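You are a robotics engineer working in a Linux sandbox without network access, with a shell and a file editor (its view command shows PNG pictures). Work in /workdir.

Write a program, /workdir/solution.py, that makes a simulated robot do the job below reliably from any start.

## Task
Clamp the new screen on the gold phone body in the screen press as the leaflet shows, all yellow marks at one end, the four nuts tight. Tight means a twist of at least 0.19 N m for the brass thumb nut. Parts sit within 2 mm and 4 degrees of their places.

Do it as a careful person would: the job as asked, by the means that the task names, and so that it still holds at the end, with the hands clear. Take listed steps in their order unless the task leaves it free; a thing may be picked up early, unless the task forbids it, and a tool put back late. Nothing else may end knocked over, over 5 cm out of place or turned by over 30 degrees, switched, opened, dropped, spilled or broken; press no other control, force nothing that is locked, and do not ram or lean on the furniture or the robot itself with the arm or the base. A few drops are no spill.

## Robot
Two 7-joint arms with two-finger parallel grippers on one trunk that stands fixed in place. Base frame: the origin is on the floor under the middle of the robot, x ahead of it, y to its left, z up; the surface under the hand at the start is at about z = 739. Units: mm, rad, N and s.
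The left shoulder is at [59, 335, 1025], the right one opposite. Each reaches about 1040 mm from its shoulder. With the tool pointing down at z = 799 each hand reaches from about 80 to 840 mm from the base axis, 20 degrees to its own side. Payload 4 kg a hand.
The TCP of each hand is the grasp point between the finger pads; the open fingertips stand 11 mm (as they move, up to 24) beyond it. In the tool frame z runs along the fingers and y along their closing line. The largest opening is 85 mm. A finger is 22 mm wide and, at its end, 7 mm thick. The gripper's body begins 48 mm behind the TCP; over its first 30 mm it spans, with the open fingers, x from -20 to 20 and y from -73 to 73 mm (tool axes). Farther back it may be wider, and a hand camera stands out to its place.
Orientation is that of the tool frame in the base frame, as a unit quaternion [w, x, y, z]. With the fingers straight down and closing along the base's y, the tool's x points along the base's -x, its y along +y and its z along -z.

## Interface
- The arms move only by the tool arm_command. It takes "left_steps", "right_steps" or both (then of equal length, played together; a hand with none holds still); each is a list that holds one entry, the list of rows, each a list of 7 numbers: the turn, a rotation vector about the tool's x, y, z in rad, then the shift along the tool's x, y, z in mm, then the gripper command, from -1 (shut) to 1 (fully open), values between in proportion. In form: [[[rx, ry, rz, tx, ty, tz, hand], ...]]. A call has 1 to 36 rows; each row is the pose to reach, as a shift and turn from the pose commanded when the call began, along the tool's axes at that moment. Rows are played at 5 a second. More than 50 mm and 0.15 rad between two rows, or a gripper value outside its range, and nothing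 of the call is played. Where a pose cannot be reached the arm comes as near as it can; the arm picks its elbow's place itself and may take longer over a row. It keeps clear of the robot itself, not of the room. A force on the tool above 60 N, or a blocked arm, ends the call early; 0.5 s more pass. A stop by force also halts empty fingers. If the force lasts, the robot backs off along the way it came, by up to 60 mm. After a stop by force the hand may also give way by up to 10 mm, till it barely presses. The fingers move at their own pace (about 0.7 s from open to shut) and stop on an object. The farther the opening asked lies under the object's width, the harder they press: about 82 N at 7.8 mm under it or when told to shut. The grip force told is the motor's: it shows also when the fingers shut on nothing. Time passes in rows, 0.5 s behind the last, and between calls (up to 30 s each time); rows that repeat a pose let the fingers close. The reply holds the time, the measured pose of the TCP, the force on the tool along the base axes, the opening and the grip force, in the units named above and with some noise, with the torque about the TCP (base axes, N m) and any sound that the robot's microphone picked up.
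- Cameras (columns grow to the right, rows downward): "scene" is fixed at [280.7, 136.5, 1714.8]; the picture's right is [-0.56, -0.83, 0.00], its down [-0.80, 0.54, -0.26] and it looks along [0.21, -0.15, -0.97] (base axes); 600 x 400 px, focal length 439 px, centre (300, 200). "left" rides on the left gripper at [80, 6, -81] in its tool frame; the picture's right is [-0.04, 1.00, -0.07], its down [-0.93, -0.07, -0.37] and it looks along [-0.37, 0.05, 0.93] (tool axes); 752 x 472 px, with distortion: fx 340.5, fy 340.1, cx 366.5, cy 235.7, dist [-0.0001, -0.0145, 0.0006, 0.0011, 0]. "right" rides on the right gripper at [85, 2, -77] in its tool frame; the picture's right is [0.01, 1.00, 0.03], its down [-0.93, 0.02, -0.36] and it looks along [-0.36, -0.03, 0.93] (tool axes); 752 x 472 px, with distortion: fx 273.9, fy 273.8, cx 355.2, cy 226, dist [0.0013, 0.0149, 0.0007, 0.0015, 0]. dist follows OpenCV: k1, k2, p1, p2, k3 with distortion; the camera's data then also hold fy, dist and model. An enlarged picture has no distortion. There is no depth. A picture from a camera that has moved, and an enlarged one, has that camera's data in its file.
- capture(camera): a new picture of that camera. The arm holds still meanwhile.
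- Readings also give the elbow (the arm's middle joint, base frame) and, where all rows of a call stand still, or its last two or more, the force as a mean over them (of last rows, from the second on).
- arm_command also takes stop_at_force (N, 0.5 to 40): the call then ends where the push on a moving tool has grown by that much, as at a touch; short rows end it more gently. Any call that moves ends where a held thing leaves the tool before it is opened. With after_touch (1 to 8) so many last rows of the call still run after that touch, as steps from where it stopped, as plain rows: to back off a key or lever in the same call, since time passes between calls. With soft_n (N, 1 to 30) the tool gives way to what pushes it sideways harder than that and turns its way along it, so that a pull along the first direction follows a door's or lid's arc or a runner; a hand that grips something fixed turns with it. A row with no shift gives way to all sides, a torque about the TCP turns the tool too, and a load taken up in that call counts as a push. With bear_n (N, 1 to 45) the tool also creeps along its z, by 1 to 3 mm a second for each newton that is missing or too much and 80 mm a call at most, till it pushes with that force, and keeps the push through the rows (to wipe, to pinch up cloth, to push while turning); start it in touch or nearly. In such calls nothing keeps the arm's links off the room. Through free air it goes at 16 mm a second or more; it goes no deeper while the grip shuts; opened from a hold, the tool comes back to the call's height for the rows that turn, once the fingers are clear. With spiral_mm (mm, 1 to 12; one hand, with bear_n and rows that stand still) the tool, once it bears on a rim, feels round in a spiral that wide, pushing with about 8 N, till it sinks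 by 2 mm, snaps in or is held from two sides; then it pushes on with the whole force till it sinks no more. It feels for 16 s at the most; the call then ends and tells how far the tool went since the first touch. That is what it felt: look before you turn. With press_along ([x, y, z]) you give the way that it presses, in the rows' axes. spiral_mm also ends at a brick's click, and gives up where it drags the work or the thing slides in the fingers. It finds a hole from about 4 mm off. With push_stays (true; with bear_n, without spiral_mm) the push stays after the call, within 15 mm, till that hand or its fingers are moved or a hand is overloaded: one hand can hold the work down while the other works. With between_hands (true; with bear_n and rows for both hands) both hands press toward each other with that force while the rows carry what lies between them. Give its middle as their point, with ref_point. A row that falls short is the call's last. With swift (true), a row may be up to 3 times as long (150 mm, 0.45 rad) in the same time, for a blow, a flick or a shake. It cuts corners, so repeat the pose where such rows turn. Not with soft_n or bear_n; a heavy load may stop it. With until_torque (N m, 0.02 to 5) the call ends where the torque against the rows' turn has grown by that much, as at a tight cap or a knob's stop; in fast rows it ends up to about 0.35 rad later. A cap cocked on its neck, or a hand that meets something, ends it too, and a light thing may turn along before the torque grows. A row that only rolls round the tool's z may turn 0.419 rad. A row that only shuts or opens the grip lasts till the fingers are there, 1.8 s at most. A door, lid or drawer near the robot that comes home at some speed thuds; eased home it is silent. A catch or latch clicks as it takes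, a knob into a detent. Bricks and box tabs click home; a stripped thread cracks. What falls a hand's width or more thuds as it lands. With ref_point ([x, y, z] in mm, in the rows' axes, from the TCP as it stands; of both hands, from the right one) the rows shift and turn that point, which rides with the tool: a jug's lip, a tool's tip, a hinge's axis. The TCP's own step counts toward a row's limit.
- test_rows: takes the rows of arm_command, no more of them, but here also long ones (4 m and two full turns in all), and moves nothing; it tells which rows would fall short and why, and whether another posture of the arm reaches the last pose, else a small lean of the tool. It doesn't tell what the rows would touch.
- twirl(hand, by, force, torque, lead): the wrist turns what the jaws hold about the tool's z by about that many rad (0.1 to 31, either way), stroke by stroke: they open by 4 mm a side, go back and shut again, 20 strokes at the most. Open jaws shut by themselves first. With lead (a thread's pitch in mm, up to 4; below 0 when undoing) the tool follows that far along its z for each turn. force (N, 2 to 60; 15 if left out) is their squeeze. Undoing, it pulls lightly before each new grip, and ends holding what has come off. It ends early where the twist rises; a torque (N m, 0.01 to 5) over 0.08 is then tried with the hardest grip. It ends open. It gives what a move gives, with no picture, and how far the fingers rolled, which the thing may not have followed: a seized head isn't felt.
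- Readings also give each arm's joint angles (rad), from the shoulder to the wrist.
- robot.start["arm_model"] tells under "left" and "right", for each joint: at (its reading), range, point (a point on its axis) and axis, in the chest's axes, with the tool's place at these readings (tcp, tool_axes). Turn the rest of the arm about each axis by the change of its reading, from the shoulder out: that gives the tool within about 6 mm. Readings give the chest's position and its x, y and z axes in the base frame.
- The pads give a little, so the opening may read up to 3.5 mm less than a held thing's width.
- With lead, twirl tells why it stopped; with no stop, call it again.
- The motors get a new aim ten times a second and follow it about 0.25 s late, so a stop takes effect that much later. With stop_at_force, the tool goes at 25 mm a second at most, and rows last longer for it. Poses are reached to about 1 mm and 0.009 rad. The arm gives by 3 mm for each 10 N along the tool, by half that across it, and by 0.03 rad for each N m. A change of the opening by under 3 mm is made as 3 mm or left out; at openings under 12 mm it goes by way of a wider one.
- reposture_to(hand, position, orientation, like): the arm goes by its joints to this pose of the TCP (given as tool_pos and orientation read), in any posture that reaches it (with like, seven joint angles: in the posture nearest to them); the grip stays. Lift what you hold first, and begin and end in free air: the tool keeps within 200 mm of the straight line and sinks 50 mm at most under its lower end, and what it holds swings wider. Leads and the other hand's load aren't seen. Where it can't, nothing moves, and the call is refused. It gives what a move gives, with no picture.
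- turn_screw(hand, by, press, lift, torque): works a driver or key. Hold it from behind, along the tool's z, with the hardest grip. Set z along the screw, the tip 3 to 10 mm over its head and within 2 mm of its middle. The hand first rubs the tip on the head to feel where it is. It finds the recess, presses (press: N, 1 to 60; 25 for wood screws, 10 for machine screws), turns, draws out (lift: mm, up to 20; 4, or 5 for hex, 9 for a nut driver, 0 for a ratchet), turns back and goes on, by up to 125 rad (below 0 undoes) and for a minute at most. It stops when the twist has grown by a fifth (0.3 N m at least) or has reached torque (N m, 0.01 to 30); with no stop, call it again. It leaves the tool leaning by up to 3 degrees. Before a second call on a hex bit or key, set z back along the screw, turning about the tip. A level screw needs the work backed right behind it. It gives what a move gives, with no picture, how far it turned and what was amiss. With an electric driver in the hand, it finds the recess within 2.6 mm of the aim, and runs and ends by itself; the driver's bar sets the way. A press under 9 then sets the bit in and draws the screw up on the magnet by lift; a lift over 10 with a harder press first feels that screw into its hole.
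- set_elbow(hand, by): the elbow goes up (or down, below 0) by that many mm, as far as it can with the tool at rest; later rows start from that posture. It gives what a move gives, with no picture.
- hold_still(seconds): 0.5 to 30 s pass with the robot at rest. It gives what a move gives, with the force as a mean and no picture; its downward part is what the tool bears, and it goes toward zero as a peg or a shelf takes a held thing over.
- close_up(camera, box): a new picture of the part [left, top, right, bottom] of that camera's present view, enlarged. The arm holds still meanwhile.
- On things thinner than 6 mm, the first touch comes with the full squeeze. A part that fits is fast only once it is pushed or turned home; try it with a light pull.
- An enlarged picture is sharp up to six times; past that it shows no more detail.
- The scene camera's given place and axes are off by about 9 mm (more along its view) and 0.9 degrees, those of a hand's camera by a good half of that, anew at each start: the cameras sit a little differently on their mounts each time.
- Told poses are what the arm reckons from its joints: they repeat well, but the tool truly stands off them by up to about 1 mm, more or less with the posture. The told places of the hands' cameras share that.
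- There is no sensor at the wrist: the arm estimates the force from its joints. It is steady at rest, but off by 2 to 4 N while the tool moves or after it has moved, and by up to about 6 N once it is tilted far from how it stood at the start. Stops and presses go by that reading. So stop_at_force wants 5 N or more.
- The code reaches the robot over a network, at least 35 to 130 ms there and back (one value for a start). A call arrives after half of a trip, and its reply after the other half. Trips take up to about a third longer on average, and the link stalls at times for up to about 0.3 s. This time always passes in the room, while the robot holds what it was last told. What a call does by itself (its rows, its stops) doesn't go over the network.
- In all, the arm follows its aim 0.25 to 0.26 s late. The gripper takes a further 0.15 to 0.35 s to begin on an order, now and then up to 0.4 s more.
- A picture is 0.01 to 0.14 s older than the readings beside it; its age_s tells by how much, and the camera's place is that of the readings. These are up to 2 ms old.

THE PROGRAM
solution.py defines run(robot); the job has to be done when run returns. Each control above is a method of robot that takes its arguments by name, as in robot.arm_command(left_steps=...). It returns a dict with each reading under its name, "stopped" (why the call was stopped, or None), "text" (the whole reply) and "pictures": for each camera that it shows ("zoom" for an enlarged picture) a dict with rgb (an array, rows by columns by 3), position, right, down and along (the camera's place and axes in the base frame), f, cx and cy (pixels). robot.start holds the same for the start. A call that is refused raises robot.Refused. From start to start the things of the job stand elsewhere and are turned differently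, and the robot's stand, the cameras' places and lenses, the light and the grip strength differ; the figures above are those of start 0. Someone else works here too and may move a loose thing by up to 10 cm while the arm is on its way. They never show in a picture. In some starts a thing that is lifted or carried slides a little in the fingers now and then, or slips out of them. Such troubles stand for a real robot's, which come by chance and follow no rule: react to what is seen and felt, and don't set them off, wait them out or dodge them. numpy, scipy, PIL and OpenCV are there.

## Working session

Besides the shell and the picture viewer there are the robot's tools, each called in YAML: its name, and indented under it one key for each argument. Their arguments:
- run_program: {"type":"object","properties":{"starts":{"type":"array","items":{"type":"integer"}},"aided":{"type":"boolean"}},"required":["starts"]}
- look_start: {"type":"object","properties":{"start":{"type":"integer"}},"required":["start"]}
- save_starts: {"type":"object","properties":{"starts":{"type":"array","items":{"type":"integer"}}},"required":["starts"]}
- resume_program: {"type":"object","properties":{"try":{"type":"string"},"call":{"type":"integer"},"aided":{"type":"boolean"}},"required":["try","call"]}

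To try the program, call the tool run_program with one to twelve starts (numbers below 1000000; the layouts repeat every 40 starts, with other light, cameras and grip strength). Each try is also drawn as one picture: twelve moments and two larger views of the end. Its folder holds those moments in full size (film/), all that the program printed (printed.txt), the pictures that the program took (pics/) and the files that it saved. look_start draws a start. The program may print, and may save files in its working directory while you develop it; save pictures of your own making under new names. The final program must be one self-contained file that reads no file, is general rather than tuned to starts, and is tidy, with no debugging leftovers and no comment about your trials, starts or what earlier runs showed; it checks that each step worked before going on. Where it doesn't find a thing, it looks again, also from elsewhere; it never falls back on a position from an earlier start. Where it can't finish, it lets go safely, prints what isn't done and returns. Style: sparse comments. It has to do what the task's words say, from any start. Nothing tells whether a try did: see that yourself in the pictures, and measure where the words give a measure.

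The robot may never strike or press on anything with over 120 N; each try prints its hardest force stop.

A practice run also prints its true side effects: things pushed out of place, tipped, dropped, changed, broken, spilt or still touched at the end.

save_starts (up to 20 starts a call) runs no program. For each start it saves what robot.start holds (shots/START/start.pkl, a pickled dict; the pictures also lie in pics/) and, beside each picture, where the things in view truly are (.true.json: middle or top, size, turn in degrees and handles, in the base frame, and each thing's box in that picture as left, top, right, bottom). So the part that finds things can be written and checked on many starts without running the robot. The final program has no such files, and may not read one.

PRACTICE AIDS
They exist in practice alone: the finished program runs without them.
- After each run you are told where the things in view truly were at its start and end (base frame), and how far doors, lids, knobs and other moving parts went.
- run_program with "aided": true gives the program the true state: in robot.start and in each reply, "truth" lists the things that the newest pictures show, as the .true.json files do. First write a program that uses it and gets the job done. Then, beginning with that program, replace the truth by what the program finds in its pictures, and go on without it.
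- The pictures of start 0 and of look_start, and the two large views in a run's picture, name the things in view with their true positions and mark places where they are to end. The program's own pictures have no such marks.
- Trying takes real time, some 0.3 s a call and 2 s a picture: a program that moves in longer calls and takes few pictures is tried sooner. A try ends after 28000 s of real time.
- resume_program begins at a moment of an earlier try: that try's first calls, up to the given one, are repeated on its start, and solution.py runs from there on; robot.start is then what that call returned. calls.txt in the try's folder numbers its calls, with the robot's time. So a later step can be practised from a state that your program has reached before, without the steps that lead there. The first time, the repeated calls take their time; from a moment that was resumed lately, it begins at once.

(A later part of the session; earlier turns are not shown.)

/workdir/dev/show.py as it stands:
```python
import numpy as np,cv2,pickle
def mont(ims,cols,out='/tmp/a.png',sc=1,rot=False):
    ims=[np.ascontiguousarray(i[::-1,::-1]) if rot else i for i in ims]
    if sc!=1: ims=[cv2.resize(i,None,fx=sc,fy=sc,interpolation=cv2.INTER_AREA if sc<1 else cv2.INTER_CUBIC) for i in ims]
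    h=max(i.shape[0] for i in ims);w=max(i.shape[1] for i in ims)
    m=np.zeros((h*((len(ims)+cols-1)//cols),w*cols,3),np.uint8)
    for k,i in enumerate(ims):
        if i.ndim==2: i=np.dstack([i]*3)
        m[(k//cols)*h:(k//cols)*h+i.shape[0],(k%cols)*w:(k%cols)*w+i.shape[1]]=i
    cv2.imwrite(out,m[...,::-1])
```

```bash
cd /workdir && ls -la . dev runs && cat dev/p1.py
```

```text
.:
total 44
drwxr-xr-x  7 agent agent 4096 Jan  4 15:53 .
drwxr-xr-x 22 root  root  4096 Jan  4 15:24 ..
drwxr-xr-x  2 agent agent 4096 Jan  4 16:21 dev
-rw-r--r--  1 agent agent  574 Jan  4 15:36 mont.py
drwxr-xr-x  2 agent agent 4096 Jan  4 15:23 pics
drwxr-xr-x  7 agent agent 4096 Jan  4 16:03 runs
drwxr-xr-x 22 agent agent 4096 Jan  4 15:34 shots
-rw-r--r--  1 agent agent 3644 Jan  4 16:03 solution.py
drwxr-xr-x  3 agent agent 4096 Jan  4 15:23 start0
-rw-r--r--  1 agent agent  834 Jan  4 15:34 summ.py
-rw-r--r--  1 agent agent 1398 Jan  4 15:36 summ2.py

dev:
total 141752
drwxr-xr-x 2 agent agent     4096 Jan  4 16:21 .
drwxr-xr-x 7 agent agent     4096 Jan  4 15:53 ..
-rw-r--r-- 1 agent agent     2917 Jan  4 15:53 base0.py
-rw-r--r-- 1 agent agent      942 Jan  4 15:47 cal0.pkl
-rw-r--r-- 1 agent agent      457 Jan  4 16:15 corr.pkl
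-rw-r--r-- 1 agent agent     1930 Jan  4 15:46 g1.py
-rw-r--r-- 1 agent agent     1367 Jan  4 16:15 g2.py
-rw-r--r-- 1 agent agent      881 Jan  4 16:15 g3.py
-rw-r--r-- 1 agent agent     3581 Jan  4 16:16 g4.py
-rw-r--r-- 1 agent agent     1940 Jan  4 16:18 g5.py
-rw-r--r-- 1 agent agent     5480 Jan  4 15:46 geo.py
-rw-r--r-- 1 agent agent 60860412 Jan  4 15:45 geo0.pkl
-rw-r--r-- 1 agent agent 61778062 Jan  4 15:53 geo1.pkl
-rw-r--r-- 1 agent agent 22422004 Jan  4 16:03 geo2.pkl
-rw-r--r-- 1 agent agent    11434 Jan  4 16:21 p1.py
-rw-r--r-- 1 agent agent     9913 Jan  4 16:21 p2.py
-rw-r--r-- 1 agent agent      592 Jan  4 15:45 show.py
-rw-r--r-- 1 agent agent     2007 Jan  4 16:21 t1.py

runs:
total 28
drwxr-xr-x 7 agent agent 4096 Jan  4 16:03 .
drwxr-xr-x 7 agent agent 4096 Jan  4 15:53 ..
drwxr-xr-x 4 agent agent 4096 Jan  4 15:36 002_start0
drwxr-xr-x 4 agent agent 4096 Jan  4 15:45 003_start0
drwxr-xr-x 4 agent agent 4096 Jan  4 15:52 004_start0
drwxr-xr-x 4 agent agent 4096 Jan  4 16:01 005_start0
drwxr-xr-x 4 agent agent 4096 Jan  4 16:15 006_start0
"""Clamps the new screen on the phone body in the screen press.

Lengths are in mm and angles in degrees; poses are 4 x 4 matrices. The press
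frame lies on the middle of its base plate, with the yellow mark at -x. A
part's frame lies on its top face, with x along its length.
"""
import itertools
from collections import namedtuple

import cv2
import numpy as np
from scipy.ndimage import gaussian_filter1d
from scipy.optimize import least_squares
from scipy.spatial.transform import Rotation


class Retry(Exception):
    """A step went wrong in a way that another attempt may mend."""


class GiveUp(Exception):
    """The job cannot be finished."""


# ---------------------------------------------------------------- geometry

def frame(shift=(0, 0, 0), turn=(0, 0, 0)):
    pose = np.eye(4)
    pose[:3, :3] = cv2.Rodrigues(np.radians(np.array(turn, float)))[0]
    pose[:3, 3] = shift
    return pose


def level(x, y, z, yaw=0):
    return frame((x, y, z), (0, 0, yaw))


def raised(pose, by):
    return frame((0, 0, by)) @ pose


def inv(pose):
    return np.linalg.inv(pose)


def apply(pose, points):
    return np.asarray(points, float) @ pose[:3, :3].T + pose[:3, 3]


def turn_of(pose):
    return Rotation.from_matrix(pose[:3, :3]).as_rotvec(degrees=True)


def heading(pose):
    return np.degrees(np.arctan2(pose[1, 0] - pose[0, 1], pose[0, 0] + pose[1, 1]))


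def slant(pose):
    return np.degrees(np.arccos(np.clip(pose[2, 2], -1, 1)))


def norm(vectors):
    return np.linalg.norm(vectors, axis=-1)


def unit(vectors):
    vectors = np.asarray(vectors, float)
    return vectors / np.maximum(norm(vectors), 1e-9)[..., None]


def prism(corners, bottom, top):
    """A convex solid as 18 half spaces, from an anticlockwise outline."""
    corners = np.array(corners, float)
    along = unit(np.roll(corners, -1, 0) - corners)
    out = np.c_[along[:, 1], -along[:, 0]]
    sides = np.c_[out, np.zeros(len(out)), -(out * corners).sum(1)]
    return np.resize(np.r_[sides, [[0, 0, 1, -top], [0, 0, -1, bottom]]], (18, 4))


def box(xs, ys, zs):
    (x0, x1), (y0, y1) = sorted(xs), sorted(ys)
    return prism([(x0, y0), (x1, y0), (x1, y1), (x0, y1)], *sorted(zs))


def ring(count, radius=1.0):
    angles = (np.arange(count) + 0.5) * 2 * np.pi / count
    return radius * np.c_[np.cos(angles), np.sin(angles)]


def cylinder(x, y, radius, bottom, top):
    return prism(ring(16, radius) + (x, y), bottom, top)


def slab(a, b, radius, height):
    corners = ring(16, radius)
    return prism(corners + np.sign(corners) * (a - radius, b - radius), -height, 0)


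def moved(solids, pose):
    return solids @ inv(pose)


NOTHING = np.zeros((0, 18, 4))


def beyond_faces(solids, points):
    return solids[..., :3] @ np.transpose(points) + solids[..., 3:]


def clearance(solids, points):
    return beyond_faces(solids, points).max(1).min()


def blocked(solids, points, eye, grow=0.0):
    """Which of the sight lines from the points to the eye cross a solid."""
    near = beyond_faces(solids, points) - grow
    change = beyond_faces(solids, [eye]) - grow - near
    change[np.abs(change) < 1e-9] = 1e-9
    crossing = -near / change
    enter = np.where(change < 0, crossing, 0).max(1, initial=0)
    leave = np.where(change > 0, crossing, 1).min(1, initial=1)
    return (enter < leave).any(0)


# ------------------------------------------------------------------ shapes

# The way that the logarithm of a colour changes across an edge, going inward.
ANY, DARK = np.zeros(3), unit((-1, -1, -1))
RED, GREEN, BLUE = unit((2, -1, -1)), unit((-1, 2, -1)), unit((-1, 0, 1))
YELLOW, ORANGE = unit((1, 1, -2)), unit((1, 0, -1))

PIN = np.array([69.5, 24, 10.8])
STUD = np.array([32, 48, 43.6])
SHOULDER = 29.5
BASE_HEIGHT = 13
BOARD_THICKNESS = 5.7
RAIL_HEIGHT = 7.3
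CORNERS = list(itertools.product((-1, 1), repeat=2))


def line(start, end, count, cue=ANY):
    """Edge samples: rows of point, direction and colour cue to the left."""
    start, end = np.array(start, float), np.array(end, float)
    share = 0.06 + 0.88 * (np.arange(count)[:, None] + 0.5) / count
    return np.c_[start + (end - start) * share, np.tile(np.r_[unit(end - start), cue], (count, 1))]


def rectangle(x0, x1, y0, y1, z, cue=ANY, cut=0, pitch=6):
    nx, ny = (max(2, round((size - 2 * cut) / pitch)) for size in (x1 - x0, y1 - y0))
    return np.r_[line((x0 + cut, y0, z), (x1 - cut, y0, z), nx, cue),
                 line((x1, y0 + cut, z), (x1, y1 - cut, z), ny + 2, cue),
                 line((x1 - cut, y1, z), (x0 + cut, y1, z), nx, cue),
                 line((x0, y1 - cut, z), (x0, y0 + cut, z), ny + 2, cue)]


def circle(x, y, z, radius, count, cue=ANY):
    out = ring(count)
    return np.c_[out * radius + (x, y), np.full(count, z), -out[:, 1], out[:, 0],
                 np.zeros(count), np.tile(cue, (count, 1))]


def rounded(a, b, radius, z):
    arcs = circle(0, 0, z, radius, 12)
    arcs[:, :2] += np.sign(arcs[:, :2]) * (a - radius, b - radius)
    return np.r_[rectangle(-a, a, -b, b, z, cut=radius), arcs]


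def grid(xs, ys):
    return np.array(list(itertools.product(xs, ys)), float)


class Shape:
    """A thing's edges, upright rods, solids and coloured patches."""

    def __init__(self, scale, height, edges, solids, rods=(), tint=ANY, patches=()):
        self.height = height * scale
        self.edges = np.concatenate(edges) * np.r_[[scale] * 3, [1] * 6]
        self.solids = np.array(solids) * (1, 1, 1, scale)
        self.rods = np.array(rods) * scale
        self.tint = tint
        self.patches = [(colour, points * scale) for colour, points in patches]

    def seen_from(self, eye):
        edges = [self.edges]
        for x, y, radius, bottom, top in self.rods:
            toward = eye[:2] - (x, y)
            cos = min(1, radius / norm(toward))
            toward = unit(toward)
            for side in (-1, 1):
                across = side * np.sqrt(1 - cos ** 2) * np.array([-toward[1], toward[0]])
                rim = (x, y) + radius * (cos * toward + across)
                edges.append(line((*rim, bottom), (*rim, top), 2 + int((top - bottom) / 6)))
        edges = np.concatenate(edges)
        edges = edges[~blocked(self.solids, edges[:, :3], eye, -0.25)]
        if self.tint.any():
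            sight = edges[:, :3] - eye
            left = unit(np.cross(edges[:, 3:6], sight))
            filled = [blocked(self.solids, eye + 2 * (sight + side * left), eye) for side in (0.7, -0.7)]
            edges[:, 6:] += np.outer(filled[0] * 1.0 - filled[1], self.tint)
        return edges


def press_shape(scale):
    edges = [rectangle(-58, 58, -25, 25, 5.35, RED), rectangle(-58, 58, -25, 25, 0, RED),
             rectangle(-90.05, -80, -24, 24, 0, YELLOW, pitch=4)]
    solids = [box((-58, 58), (-25, 25), (-1, 5.3)), box((-92, 92), (-62, 62), (-BASE_HEIGHT, 0))]
    rods = []
    for corner in CORNERS:
        x, y = STUD[:2] * corner
        edges += [circle(x, y, STUD[2], 1.95, 8), circle(x, y, SHOULDER, 5.05, 10)]
        rods += [(x, y, 5.95, 1, SHOULDER - 1), (x, y, 3, SHOULDER + 3, STUD[2] - 1.5)]
        solids += [cylinder(x, y, 5.95, 0, SHOULDER), cylinder(x, y, 3, 0, STUD[2])]
        x, y = PIN[:2] * corner
        rods.append((x, y, 2.5, 0, 6))
        solids.append(cylinder(x, y, 2.5, 0, PIN[2]))
    return Shape(scale, BASE_HEIGHT, edges, solids, rods,
                 patches=[("red", grid((-48, -24, 0, 24, 48), (-17, 0, 17))),
                          ("yellow", grid([-85], (-16, 0, 16))),
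                          ("grey", grid((-70, 70), (-35, 0, 35)))])


def mould_shape(scale):
    end, inner, back, face, tip, foot, wall, top = 37.9, 29.6, -6.9, 7, 24.1, -19.9, 2.1, 4.1
    edges = [line((-end, back, z), (end, back, z), 12) for z in (0, foot)]
    edges += [line((-inner, face, z), (inner, face, z), 10) for z in (wall, foot)]
    solids = [box((-end, end), (back, face), (foot, 0)), box((-end, end), (3.6, face), (foot, 3))]
    for side in (-1, 1):
        a, b = side * end, side * inner
        edges.append(circle(side * PIN[1], 0, 0, 2.98, 14, DARK))
        edges += [line((a, back, z), (a, 3, z), 3) for z in (0, foot)]
        for z in (wall, foot):
            edges += [line((x, face, z), (x, tip, z), 4) for x in (a, b)]
            edges.append(line((a, tip, z), (b, tip, z), 3))
        edges += [line((side * x, face + 1.4, top), (side * x, 22.7, top), 3) for x in (31, 36.45)]
        edges.append(line((side * 31, 22.7, top), (side * 36.45, 22.7, top), 2))
        edges += [line((x, y, foot), (x, y, -1), 4) for x, y in ((a, back), (a, tip), (b, tip))]
        solids += [box((a, b), (3.6, tip), (foot, wall)),
                   box((side * 31, side * 36.45), (4.5, 22.7), (0, top))]
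    green = np.r_[grid((-33, -14, 0, 14, 33), (-3, 3)), grid((-34, 34), (11, 16, 21))]
    return Shape(scale, -foot, edges, solids, tint=GREEN,
                 patches=[("green", green), ("grey", grid((-10, 0, 10), [24]))])


def body_shape(scale):
    edges = [rounded(61.9, 29, 9.1, 0), rounded(61.9, 29, 9.1, -6.05),
             rectangle(-57.9, -45.7, -20, 20, -0.1, YELLOW),
             rectangle(-30, 48, -25, 5, -0.8, DARK), rectangle(-44, 48, 8, 25, -1.1, DARK),
             rectangle(49.8, 57, -22, 22, -0.8, DARK)]
    solids = [slab(61.9, 29, 9.1, 6) @ frame((0, 0, 1.4))]
    return Shape(scale, 7.4, edges, solids,
                 patches=[("yellow", grid([-52], (-14, -7, 0, 7, 14))),
                          ("grey", grid((-20, -10, 30, 40), (-18, -2))),
                          ("light", grid([-37], (-19, -14, -9, 0)))])


def screen_shape(scale):
    edges = [rounded(61.9, 29, 9.1, 0), rounded(61.9, 29, 9.1, -2.7),
             rectangle(-48, 48.2, -25.55, 25.55, 0, DARK), rectangle(-60, -49.9, -18, 18, 0, YELLOW)]
    return Shape(scale, 2.8, edges, [slab(61.9, 29, 9.1, 2.8)],
                 patches=[("yellow", grid([-55], (-12, -6, 0, 6, 12))),
                          ("dark", grid((-40, -34, 0, 38), (-16, 0, 16))),
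                          ("light", grid([55], (-18, -10, 10, 18)))])


def foam_shape(scale):
    edges = [rounded(61.3, 28.4, 8.3, z) for z in (0, -5)]
    return Shape(scale, 5, edges, [slab(61.3, 28.4, 8.3, 5)], tint=ORANGE,
                 patches=[("orange", grid((-54, -27, 0, 27, 54), (-22, 0, 22)))])


def plate_shape(scale):
    edges = [rounded(61.2, 28.25, 8.2, z) for z in (-0.2, -7.7)]
    return Shape(scale, 8, edges, [slab(61.2, 28.25, 8.2, 7.7) @ frame((0, 0, 0.2))],
                 patches=[("black", grid((-53, -37, -18, 0, 18, 37, 53), (-19, 0, 19))),
                          ("plain", grid((-52, -44, -36, -18, 0, 18, 36, 44, 52), (-16, -6, 6, 16)))])


def bar_shape(scale):
    edges = [rectangle(-58.9, 58.9, -9.85, 9.85, z) for z in (-0.1, -7.9)]
    edges += [circle(side * STUD[1], 0, 0, 3.7, 14, DARK) for side in (-1, 1)]
    return Shape(scale, 8, edges, [box((-58.9, 58.9), (-9.85, 9.85), (-7.9, -0.1))], tint=BLUE,
                 patches=[("blue", grid((-55, -38, -19, 0, 19, 38, 55), (-6, 0, 6)))])


def nut_shape(scale):
    edges = [circle(0, 0, z, 12.83, 50) for z in (0, -14)] + [circle(0, 0, 0, 3.34, 24, DARK)]
    return Shape(scale, 14, edges, [cylinder(0, 0, 12.95, -14, 0)], [(0, 0, 12.9, -14, 0)], YELLOW,
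                 patches=[("yellow", ring(10, 8.5))])


SHAPES = dict(mould=mould_shape, body=body_shape, screen=screen_shape, foam=foam_shape,
              plate=plate_shape, bar=bar_shape, nut=nut_shape)
```

```bash
cd /workdir && cat dev/p2.py && cat dev/base0.py && cat dev/t1.py && cat dev/g2.py
```

```text
# ------------------------------------------------------------------ vision

def camera_pose(picture):
    pose = frame(picture["position"])
    u, _, vt = np.linalg.svd(np.c_[picture["right"], picture["down"], picture["along"]])
    pose[:3, :3] = u @ vt
    return pose


class View:
    """An undistorted picture from a hand's camera."""

    def __init__(self, picture, hand):
        rgb = np.ascontiguousarray(picture["rgb"], np.uint8)
        self.focal = picture["f"]
        self.centre = np.array([picture["cx"], picture["cy"]]) - 0.5
        if "dist" in picture:
            ideal = np.array([[self.focal, 0, self.centre[0]], [0, self.focal, self.centre[1]], [0, 0, 1]])
            lens = ideal.copy()
            lens[1, 1] = picture["fy"]
            rgb = cv2.undistort(rgb, lens, np.array(picture["dist"], float), None, ideal)
        self.rgb = cv2.GaussianBlur(rgb.astype(np.float32), (0, 0), 0.7)
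        self.grain = max(0.4, np.median(norm(self.rgb[::4, 2::4] - self.rgb[::4, :-2:4])) / 2)
        self.told = camera_pose(picture)
        self.hand = hand
        self.fingers = hand.solids()

    @property
    def pose(self):
        return self.told @ self.hand.camera_fix

    def pixels(self, points):
        """Pixels of points given in the camera's frame."""
        return points[..., :2] / np.maximum(points[..., 2:], 1) * self.focal + self.centre

    def shows(self, pixels, margin=4):
        size = np.array(self.rgb.shape[1::-1])
        return np.minimum(pixels, size - 1 - pixels).min(-1) > margin

    def colours(self, pixels):
        return cv2.remap(self.rgb, pixels.astype(np.float32), None, cv2.INTER_LINEAR,
                         borderMode=cv2.BORDER_REPLICATE)


def match_edges(view, shape, pose, reach, others):
    """Rows of a model point, the plane of sight of the edge found near it, weight and pixel size."""
    camera = view.pose
    to_camera = inv(camera) @ pose
    edges = shape.seen_from(inv(to_camera)[:3, 3])
    hidden = blocked(np.r_[view.fingers, others], apply(pose, edges[:, :3]), camera[:3, 3], -0.4)
    edges = edges[~hidden & view.shows(view.pixels(apply(to_camera, edges[:, :3])), 8)]
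    if len(edges) < 8:
        return np.zeros((0, 9))
    points, cues = apply(to_camera, edges[:, :3]), edges[:, 6:]
    across = unit(np.cross(edges[:, 3:6] @ to_camera[:3, :3].T, points)[:, :2])
    along = np.c_[-across[:, 1], across[:, 0]]
    pixels, pixel_size = view.pixels(points), points[:, 2] / view.focal
    span = np.maximum(reach / pixel_size, 2)
    count = int(np.clip(span.max() / 0.7, 6, 40))
    steps = np.arange(-count - 2, count + 3) / count
    track = pixels[:, None] + across[:, None] * np.outer(span, steps)[..., None]
    spread = np.maximum(1, span / 8)[:, None, None] * along[:, None]
    profile = np.mean([view.colours(track + k * spread) for k in range(-2, 3)], axis=0)
    coarse = reach > 1.6
    if coarse:
        profile = gaussian_filter1d(profile, count / 14, axis=1)
    slope = (profile[:, 2:] - profile[:, :-2]) * (count / span / 2)[:, None, None]
    contrast = norm(slope)
    relative = slope / (profile[:, 1:-1] + 10)
    agreement = (relative * cues[:, None]).sum(-1)
    cued = cues.any(1)[:, None]
    if coarse:
        strength = np.where(cued, np.maximum(agreement, 0), norm(relative))
    else:
        strength = contrast
    before, middle, after = strength[:, :-2], strength[:, 1:-1], strength[:, 2:]
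    peaks = (middle > before) & (middle >= after) & (agreement[:, 1:-1] >= 0)
    merit = peaks * np.where(cued & coarse, middle, np.sqrt(middle)) * np.exp(-steps[2:-2] ** 2)
    best = np.arange(len(edges)), merit.argmax(1)
    curve = np.minimum(before[best] - 2 * middle[best] + after[best], -1e-9)
    offset = steps[2:-2][best[1]] + np.clip((before[best] - after[best]) / curve, -1, 1) / (2 * count)
    seen = contrast[:, 1:-1][best]
    weight = (merit[best] > 0) * seen ** 2 / (seen ** 2 + (1.5 * view.grain) ** 2)
    if coarse and cued.any():
        weight *= np.where(cued[:, 0], 1, 0.1)
    found = (pixels + across * (offset * span)[:, None] - view.centre) / view.focal
    normals = unit(np.c_[across, -(across * found).sum(1)]) @ camera[:3, :3].T
    return np.c_[edges[:, :3], normals, -normals @ camera[:3, 3], weight, pixel_size]


Fit = namedtuple("Fit", "pose support")
WIDE, NEAR, FINE = (9, 6, 4, 2.5, 1.5, 1), (4, 2.5, 1.5, 1, 0.8), (1.5, 1, 0.8)


def fit_pose(views, shape, guess, slack, reaches=NEAR, others=NOTHING):
    """Moves a shape onto its edges; slack is the doubt about the guess along and about its axes."""
    pose, support = guess, 0
    prior = np.diag(1 / np.array(slack, float) ** 2)
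    for reach in reaches:
        rows = np.concatenate([match_edges(view, shape, pose, reach, others) for view in views])
        if len(rows) < 20:
            return Fit(guess, 0)
        points, planes, weight, pixel_size = rows[:, :3], rows[:, 3:7], rows[:, 7], rows[:, 8]
        noise = np.maximum(reach / 4, pixel_size / 2)
        for _ in range(4):
            local = planes @ pose
            miss = (local[:, :3] * points).sum(1) + local[:, 3]
            slopes = np.c_[local[:, :3], np.radians(np.cross(points, local[:, :3]))]
            weighted = slopes.T * (weight / (noise ** 2 + miss ** 2) / 2)
            drift = inv(guess) @ pose
            step = np.linalg.solve(weighted @ slopes + prior,
                                   -weighted @ miss - prior @ np.r_[drift[:3, 3], turn_of(drift)])
            pose = pose @ frame(step[:3], step[3:])
        support = np.mean((np.abs(miss) < np.maximum(0.45 * reach, 0.8 * pixel_size)) & (weight > 0.5))
    return Fit(pose, support)


def ramp(values, zero, one):
    return np.clip((values - zero) / (one - zero), 0, 1)


class TopView:
    """A picture laid flat on a level plane, as maps of colours and of edge directions."""
    CELL, DIRECTIONS, BORDER = 1.5, 12, 80

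    def __init__(self, view, plane, half_size):
        self.plane = plane
        self.xs, self.ys = (np.arange(-half, half, self.CELL) for half in half_size)
        x, y = np.meshgrid(self.xs, self.ys)
        points = apply(plane, np.dstack([x, y, 0 * x]))
        pixels = view.pixels(apply(inv(view.pose), points))
        sparse = points[2::5, 2::5]
        hidden = blocked(view.fingers, sparse.reshape(-1, 3), view.pose[:3, 3], 2)
        hidden = cv2.resize(hidden.reshape(sparse.shape[:2]).astype(np.float32), x.shape[::-1]) > 0
        seen = view.shows(pixels) & ~hidden
        logs = np.log(view.colours(pixels) + 6)
        maps = {**self.colour_maps(logs, np.log(view.rgb[::6, ::6] + 6)), **self.edge_maps(logs)}
        self.maps = {key: np.pad(np.where(seen, values, 0.3).astype(np.float32), self.BORDER)
                     for key, values in maps.items()}

    @staticmethod
    def colour_maps(logs, whole):
        mix = np.array([[1, 0, 1 / 3], [-1, 1, 1 / 3], [0, -1, 1 / 3]], np.float32)
        whole = whole.reshape(-1, 3) @ mix
        white = np.r_[np.median(whole[:, :2], axis=0), np.percentile(whole[:, 2], 70)]
        warm, sunny, light = np.moveaxis(logs @ mix - white.astype(np.float32), 2, 0)
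        grey = ramp(np.hypot(warm, sunny), 0.35, 0.15)
        local = light - cv2.blur(light, (25, 25))
        yellow = ramp(sunny, 0.25, 0.5) * ramp(warm, 0.52, 0.38) * ramp(warm, -0.2, 0)
        return dict(grey=grey, yellow=cv2.dilate(yellow, np.ones((3, 3))),
                    red=ramp(warm, 0.2, 0.4), orange=ramp(warm, 0.28, 0.42) * ramp(sunny, 0.3, 0.55),
                    green=ramp(warm, -0.15, -0.35) * ramp(sunny, 0.1, 0.25),
                    blue=ramp(warm, -0.1, -0.3) * ramp(sunny, -0.05, -0.2),
                    light=ramp(local, -0.1, 0.15), dark=ramp(local, 0.3, 0.05),
                    black=grey * ramp(light, 0, -0.4))

    def edge_maps(self, logs):
        dx, dy = (cv2.Sobel(logs, cv2.CV_32F, *order) / 8 for order in ((1, 0), (0, 1)))
        cos, sin = (dx * dx - dy * dy).sum(2), (2 * dx * dy).sum(2)
        power = np.hypot(cos, sin) + 1e-12
        strength = power / (power + max(0.03 ** 2, 9 * np.median(power)))
        maps = dict(plain=ramp(cv2.dilate(np.sqrt(power), np.ones((5, 5))), 0.2, 0.08))
        for index in range(self.DIRECTIONS):
            angle = 2 * np.pi * index / self.DIRECTIONS
            aligned = strength * ramp(-(cos * np.cos(angle) + sin * np.sin(angle)) / power, 0.7, 0.95)
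            maps[index] = cv2.GaussianBlur(cv2.dilate(aligned, np.ones((3, 3))), (0, 0), 0.8)
        return maps

    def mean_at(self, keys, offsets):
        total = np.zeros((len(self.ys), len(self.xs)), np.float32)
        for key, (x, y) in zip(keys, np.round(offsets / self.CELL).astype(int) + self.BORDER):
            total += self.maps[key][y:y + len(self.ys), x:x + len(self.xs)]
        return total / len(offsets)

    def search(self, shape, yaws, count):
        """The best places for a shape whose top lies in the plane, as Fits."""
        edges = shape.edges[np.abs(shape.edges[:, 2]) < 2.4][::2]
        best, best_yaw = np.zeros((2, len(self.ys), len(self.xs)), np.float32)
        for yaw in yaws:
            spin = level(0, 0, 0, yaw)[:2, :2].T
            angles = np.degrees(np.arctan2(edges[:, 4], edges[:, 3])) + yaw
            keys = np.round(angles / 180 * self.DIRECTIONS).astype(int) % self.DIRECTIONS
            score = self.mean_at(keys, edges[:, :2] @ spin)
            for colour, points in shape.patches:
                score *= self.mean_at(itertools.repeat(colour), points @ spin)
            best_yaw[score > best] = yaw
            best = np.maximum(best, score)
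        places = []
        for _ in range(count):
            _, score, _, (x, y) = cv2.minMaxLoc(best)
            if score < 0.15:
                break
            places.append(Fit(self.plane @ level(self.xs[x], self.ys[y], 0, best_yaw[y, x]), score))
            cv2.circle(best, (x, y), 12, 0, -1)
        return places


import numpy as np, cv2, pickle
from scipy.spatial.transform import Rotation as Rot, Slerp
np.set_printoptions(precision=2,suppress=True,linewidth=170)
DOWN=np.array([[-1.,0,0],[0,1,0],[0,0,-1]])
def rz(a): return Rot.from_euler('z',a,degrees=True).as_matrix()
def ry(a): return Rot.from_euler('y',a,degrees=True).as_matrix()
def TR(yaw,tilt=0): return rz(yaw)@ry(-tilt)@DOWN
class Arm:
    def __init__(s,robot,side):
        s.r=robot;s.side=side;s.take(robot.start);s.yaw=0;s.tilt=0;s.shots=[];s.cp=s.p.copy();s.cR=s.R.copy()
    def take(s,d):
        s.d=d;s.p=np.array(d[s.side+'_tool_pos']);q=d[s.side+'_orientation']
        s.R=Rot.from_quat([*q[1:],q[0]]).as_matrix();s.open=d[s.side+'_opening']
        s.F=np.array(d[s.side+'_ft_force']);s.T=np.array(d[s.side+'_ft_torque']);s.gf=d[s.side+'_grasp_force']
        if not hasattr(s,'g'):
            s.g=min(1,s.open/42.5-1);c=d['pictures'][s.side]
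            s.co=s.R.T@(c['position']-s.p);s.ca=s.R.T@c['along']
        return d
    def rows(s,rows,**k):
        return s.take(s.r.arm_command(**{s.side+'_steps':[[list(map(float,r)) for r in rows]]},**k))
    def go(s,p=None,yaw=None,tilt=None,g=None,step=45,hold=0,**k):
        yaw=s.yaw if yaw is None else yaw;tilt=s.tilt if tilt is None else tilt
        p=s.cp if p is None else np.array(p,float)
        if g is not None: s.g=g/42.5-1
        n=int(max(1,np.ceil(np.linalg.norm(p-s.cp)/step),np.ceil(np.hypot(yaw-s.yaw,tilt-s.tilt)/8)))
        W=[(s.cp+(p-s.cp)*i/n,TR(s.yaw+(yaw-s.yaw)*i/n,s.tilt+(tilt-s.tilt)*i/n)) for i in range(1,n+1)]
        W+=[W[-1]]*hold
        for i in range(0,len(W),20):
            rows=[[*Rot.from_matrix(s.cR.T@R).as_rotvec(),*(s.cR.T@(q-s.cp)),s.g] for q,R in W[i:i+20]]
            d=s.rows(rows,**k);s.cp,s.cR=W[i:i+20][-1]
            if d['stopped']: s.cp,s.cR=s.p.copy(),s.R.copy();break
            e,w=s.err()
            if np.linalg.norm(s.F)<7 and (np.linalg.norm(e)>2 or np.linalg.norm(w)>.5): print('resync',e,w,extra(d));s.cp,s.cR=s.p.copy(),s.R.copy()
        s.yaw,s.tilt=yaw,tilt
        return d
    def look(s,c,yaw,tilt,dist,zoom=(1,),tag=''):
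        R=TR(yaw,tilt);s.go(np.array(c)-R@(s.co+s.ca*dist),yaw,tilt,hold=3)
        for z in zoom: s.shot(z,tag)
    def shot(s,z=1,tag='',c=(376,236)):
        d=s.r.capture(camera=s.side) if z==1 else s.r.close_up(camera=s.side,box=[int(c[0]-376/z),int(c[1]-236/z),int(c[0]+376/z),int(c[1]+236/z)])
        s.shots.append(dict(pic=list(d['pictures'].values())[0],p=s.p,R=s.R,open=s.open,tag=tag,side=s.side,truth=d.get('truth')))
        return d
    def err(s): return s.p-s.cp,np.degrees(Rot.from_matrix(s.R@s.cR.T).as_rotvec())
def things(d,name):
    T=d['truth']
    if isinstance(T,dict): T=T['things']
    return [t for t in T if name in t['name']]

def extra(d): return [l for l in d['text'].split('\n') if not l.startswith(('left_','right_','chest','time')) and 'allow a turn' not in l]
import sys,json,pickle,time
exec(open('p1.py').read()+open('p2.py').read())
from show import mont
np.set_printoptions(precision=2,suppress=True,linewidth=170)
class H:
    camera_fix=np.eye(4)
    def __init__(s,d,c): s.pose=frame(d[c+'_tool_pos'],(0,180,0))
    def solids(s): return moved(np.array([b for k in(-1,1) for b in(box((-11,11),(k*42,k*56),(-30,11)),box((-18,18),(k*20,k*75),(-90,-30)))]),s.pose)
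nm={'black pressure plate':'plate','blue clamp bar':'bar','brass thumb nut':'nut','gold phone body':'body','green mould end':'mould','new white screen':'screen','orange foam pad':'foam','screen press':'press'}
O={}
for s in range(20):
    d=pickle.load(open(f'../shots/{s}/start.pkl','rb'))
    T={(t['name'],tuple(t['centre'])):t for c in('scene','left','right') for t in json.load(open(f'../shots/{s}/pics/000_{c}.true.json'))['things']}.values()
    P=[t for t in T if t['name']=='screen press']
    if not P: continue
    P=P[0];sc=P['size'][0]/184;PP=level(*P['centre'][:2],P['foot_top_z'][0]+13*sc,P['yaw'])
    for c,sg in(('left',-1),('right',1)):
        v=View(d['pictures'][c],H(d,c))
        for k,f in {**SHAPES,'press':press_shape}.items():
            t0=time.time();sh=f(sc if k!='press' else 1);z=-13*sc+sh.height+(0 if k in('mould','nut','press') else 7.3 if k!='foam' else 5)
            tv=TopView(v,PP@level(sg*170,20,z),(280,170))
            for pl in tv.search(sh,[0] if k=='nut' else range(0,360 if k in('mould','body','screen','press') else 180,4),3):
                ft=fit_pose([v],sh,pl.pose,(5,5,3 if k!='press' else 20,3,3,5),WIDE if k=='press' else NEAR)
                e=min([norm(pl.pose[:2,3]-t['centre'][:2]) for t in T if nm.get(t['name'])==k]+[999])
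                O.setdefault((k,bool(e<(17 if k!='mould' else 22))),[]).append((pl.support,ft.support,time.time()-t0,s*sg))
for k in sorted(O):
    a=np.array(O[k]);print(k,len(a),*np.percentile(a[:,:2],[0,10,50,90,100],axis=0).T,a[:,2].mean().round(2),a[np.argsort(a[:,0]*a[:,1]*(1 if k[1] else -1))[:4],3])
from geo import *
import geo
S=pickle.load(open('geo1.pkl','rb'));S0=pickle.load(open('geo0.pkl','rb'))
D,x0,P=pickle.load(open('cal0.pkl','rb'))
k=32/D['px'];D={a:b*k for a,b in D.items()}
def undist(p):
    if 'dist' in p:
        K=np.array([[p['f'],0,p['cx']-geo.PIX],[0,p['fy'],p['cy']-geo.PIX],[0,0,1]]);K2=K.copy();K2[1,1]=p['f']
        p['rgb']=cv2.undistort(p['rgb'],K,np.array(p.pop('dist'),float),None,K2)
corr={}
for s in S: undist(s['pic'])
for side in('left','right'):
    sh=[s for s in S if s['tag']=='press' and s['side']==side]
    P=T([559.8,26.8,757.2,0,0,-83.9]);Ps=P.copy();Ps[:3,:3]*=1.018
    Ms=[np.linalg.inv(campose(s['pic'])@T([3.2,1.5,-3,-.6,-.3,.2] if side=='left' else [0]*6))@P for s in sh]
    for M in Ms: M[:3,3]/=1.018
    _,Ms=solve(sh,press,D,[],P,[(16,0),(12,0),(8,0),(5,0),(3,0),(2,0)],show=(),Ms=Ms)
    def res(x):
        o=[]
        for s,M in zip(sh,Ms):
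            M=M.copy();M[:3,3]*=x[12]
            E=np.linalg.inv(P@T(x[6:12]))@campose(s['pic'])@T(x[:6])@M
            o+=[*E[:3,3],*np.degrees(Rot.from_matrix(E[:3,:3]).as_rotvec())*3]
        return np.array(o)
    R=least_squares(res,[0.]*12+[1],loss='soft_l1',f_scale=.3);print(R.x,R.x[12],(P@T(R.x[6:12]))[:3,3]);print(R.fun.reshape(-1,6).T)
    corr[side]=T(R.x[:6])
pickle.dump(corr,open('corr.pkl','wb'))
print({a:round(float(b),2) for a,b in D.items()})
```

View /workdir/start0/pics/000_scene.png

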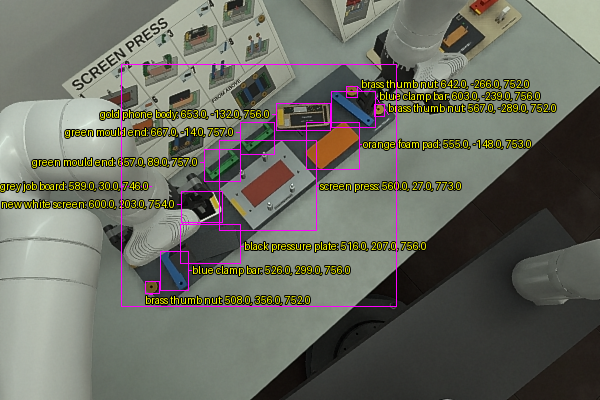

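```bash
cd /workdir && cat solution.py | tail -30 && cat mont.py dev/show.py && ls runs/002_start0/pics | head -40 && python mont.py /tmp/m.png 2 start0/pics/000_left.png start0/pics/000_right.png shots/3/pics/000_left.png shots/3/pics/000_right.png
```

```text
            d=s.rows(rows,**k);s.cp,s.cR=W[i:i+20][-1]
            if d['stopped']: s.cp,s.cR=s.p.copy(),s.R.copy();break
            e,w=s.err()
            if np.linalg.norm(s.F)<7 and (np.linalg.norm(e)>2 or np.linalg.norm(w)>.5): print('resync',e,w,extra(d));s.cp,s.cR=s.p.copy(),s.R.copy()
        s.yaw,s.tilt=yaw,tilt
        return d
    def look(s,c,yaw,tilt,dist,zoom=(1,),tag=''):
        R=TR(yaw,tilt);s.go(np.array(c)-R@(s.co+s.ca*dist),yaw,tilt,hold=3)
        for z in zoom: s.shot(z,tag)
    def shot(s,z=1,tag='',c=(376,236)):
        d=s.r.capture(camera=s.side) if z==1 else s.r.close_up(camera=s.side,box=[int(c[0]-376/z),int(c[1]-236/z),int(c[0]+376/z),int(c[1]+236/z)])
        s.shots.append(dict(pic=list(d['pictures'].values())[0],p=s.p,R=s.R,open=s.open,tag=tag,side=s.side,truth=d.get('truth')))
        return d
    def err(s): return s.p-s.cp,np.degrees(Rot.from_matrix(s.R@s.cR.T).as_rotvec())
def things(d,name):
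    T=d['truth']
    if isinstance(T,dict): T=T['things']
    return [t for t in T if name in t['name']]

def extra(d): return [l for l in d['text'].split('\n') if not l.startswith(('left_','right_','chest','time')) and 'allow a turn' not in l]
def run(robot):
    robot.start['pictures']={**robot.capture(camera='left')['pictures'],**robot.capture(camera='right')['pictures']}
    c=np.array([559.8,26.8,757.2]);s=1.018
    L=Arm(robot,'left');R=Arm(robot,'right')
    def st(n,A=L): print(n,A.d['time'],A.err()[1][2].round(2),'F',A.F,'T',A.T,A.open,A.gf,extra(A.d),[(t['yaw'],t['centre'][2]) for t in near(A.d,'nut')])
    def near(d,n): return [t for t in things(d,n) if np.hypot(*(t['centre']-c)[:2])<90]
    L.yaw=np.degrees(np.arctan2(-L.R[1,0],-L.R[0,0]));print(L.yaw,L.d['left_joint angles'])
    L.go(g=0,hold=5);st('grip')
    for i in range(6): L.go(yaw=L.yaw+8,hold=2);st('undo %.0f'%L.yaw)
    for i in range(36): L.go(yaw=L.yaw-4,hold=2);st('do %.0f'%L.yaw)
import sys
from PIL import Image
# mont.py out cols [r] files...
a=sys.argv[1:];out=a[0];cols=int(a[1]);a=a[2:];rot=False;sc=1
if a[0]=='r': rot=True;a=a[1:]
if a[0].startswith('s='): sc=float(a[0][2:]);a=a[1:]
ims=[Image.open(f).convert('RGB') for f in a]
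if rot: ims=[i.rotate(180) for i in ims]
if sc!=1: ims=[i.resize((int(i.width*sc),int(i.height*sc)),Image.LANCZOS) for i in ims]
w=max(i.width for i in ims);h=max(i.height for i in ims)
m=Image.new('RGB',(w*cols,h*((len(ims)+cols-1)//cols)))
for k,i in enumerate(ims): m.paste(i,((k%cols)*w,(k//cols)*h))
m.save(out)
import numpy as np,cv2,pickle
def mont(ims,cols,out='/tmp/a.png',sc=1,rot=False):
    ims=[np.ascontiguousarray(i[::-1,::-1]) if rot else i for i in ims]
    if sc!=1: ims=[cv2.resize(i,None,fx=sc,fy=sc,interpolation=cv2.INTER_AREA if sc<1 else cv2.INTER_CUBIC) for i in ims]
    h=max(i.shape[0] for i in ims);w=max(i.shape[1] for i in ims)
    m=np.zeros((h*((len(ims)+cols-1)//cols),w*cols,3),np.uint8)
    for k,i in enumerate(ims):
        if i.ndim==2: i=np.dstack([i]*3)
        m[(k//cols)*h:(k//cols)*h+i.shape[0],(k%cols)*w:(k%cols)*w+i.shape[1]]=i
    cv2.imwrite(out,m[...,::-1])
000_left.json
000_left.png
000_right.json
000_right.png
000_scene.json
000_scene.png
003_left.json
003_left.png
004_zoom.json
004_zoom.png
005_zoom.json
005_zoom.png
006_zoom.json
006_zoom.png
007_zoom.json
007_zoom.png
008_zoom.json
008_zoom.png
011_left.json
011_left.png
012_zoom.json
012_zoom.png
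014_left.json
014_left.png
015_zoom.json
015_zoom.png
017_left.json
017_left.png
018_zoom.json
018_zoom.png
020_left.json
020_left.png
021_zoom.json
021_zoom.png
024_left.json
024_left.png
025_zoom.json
025_zoom.png
```

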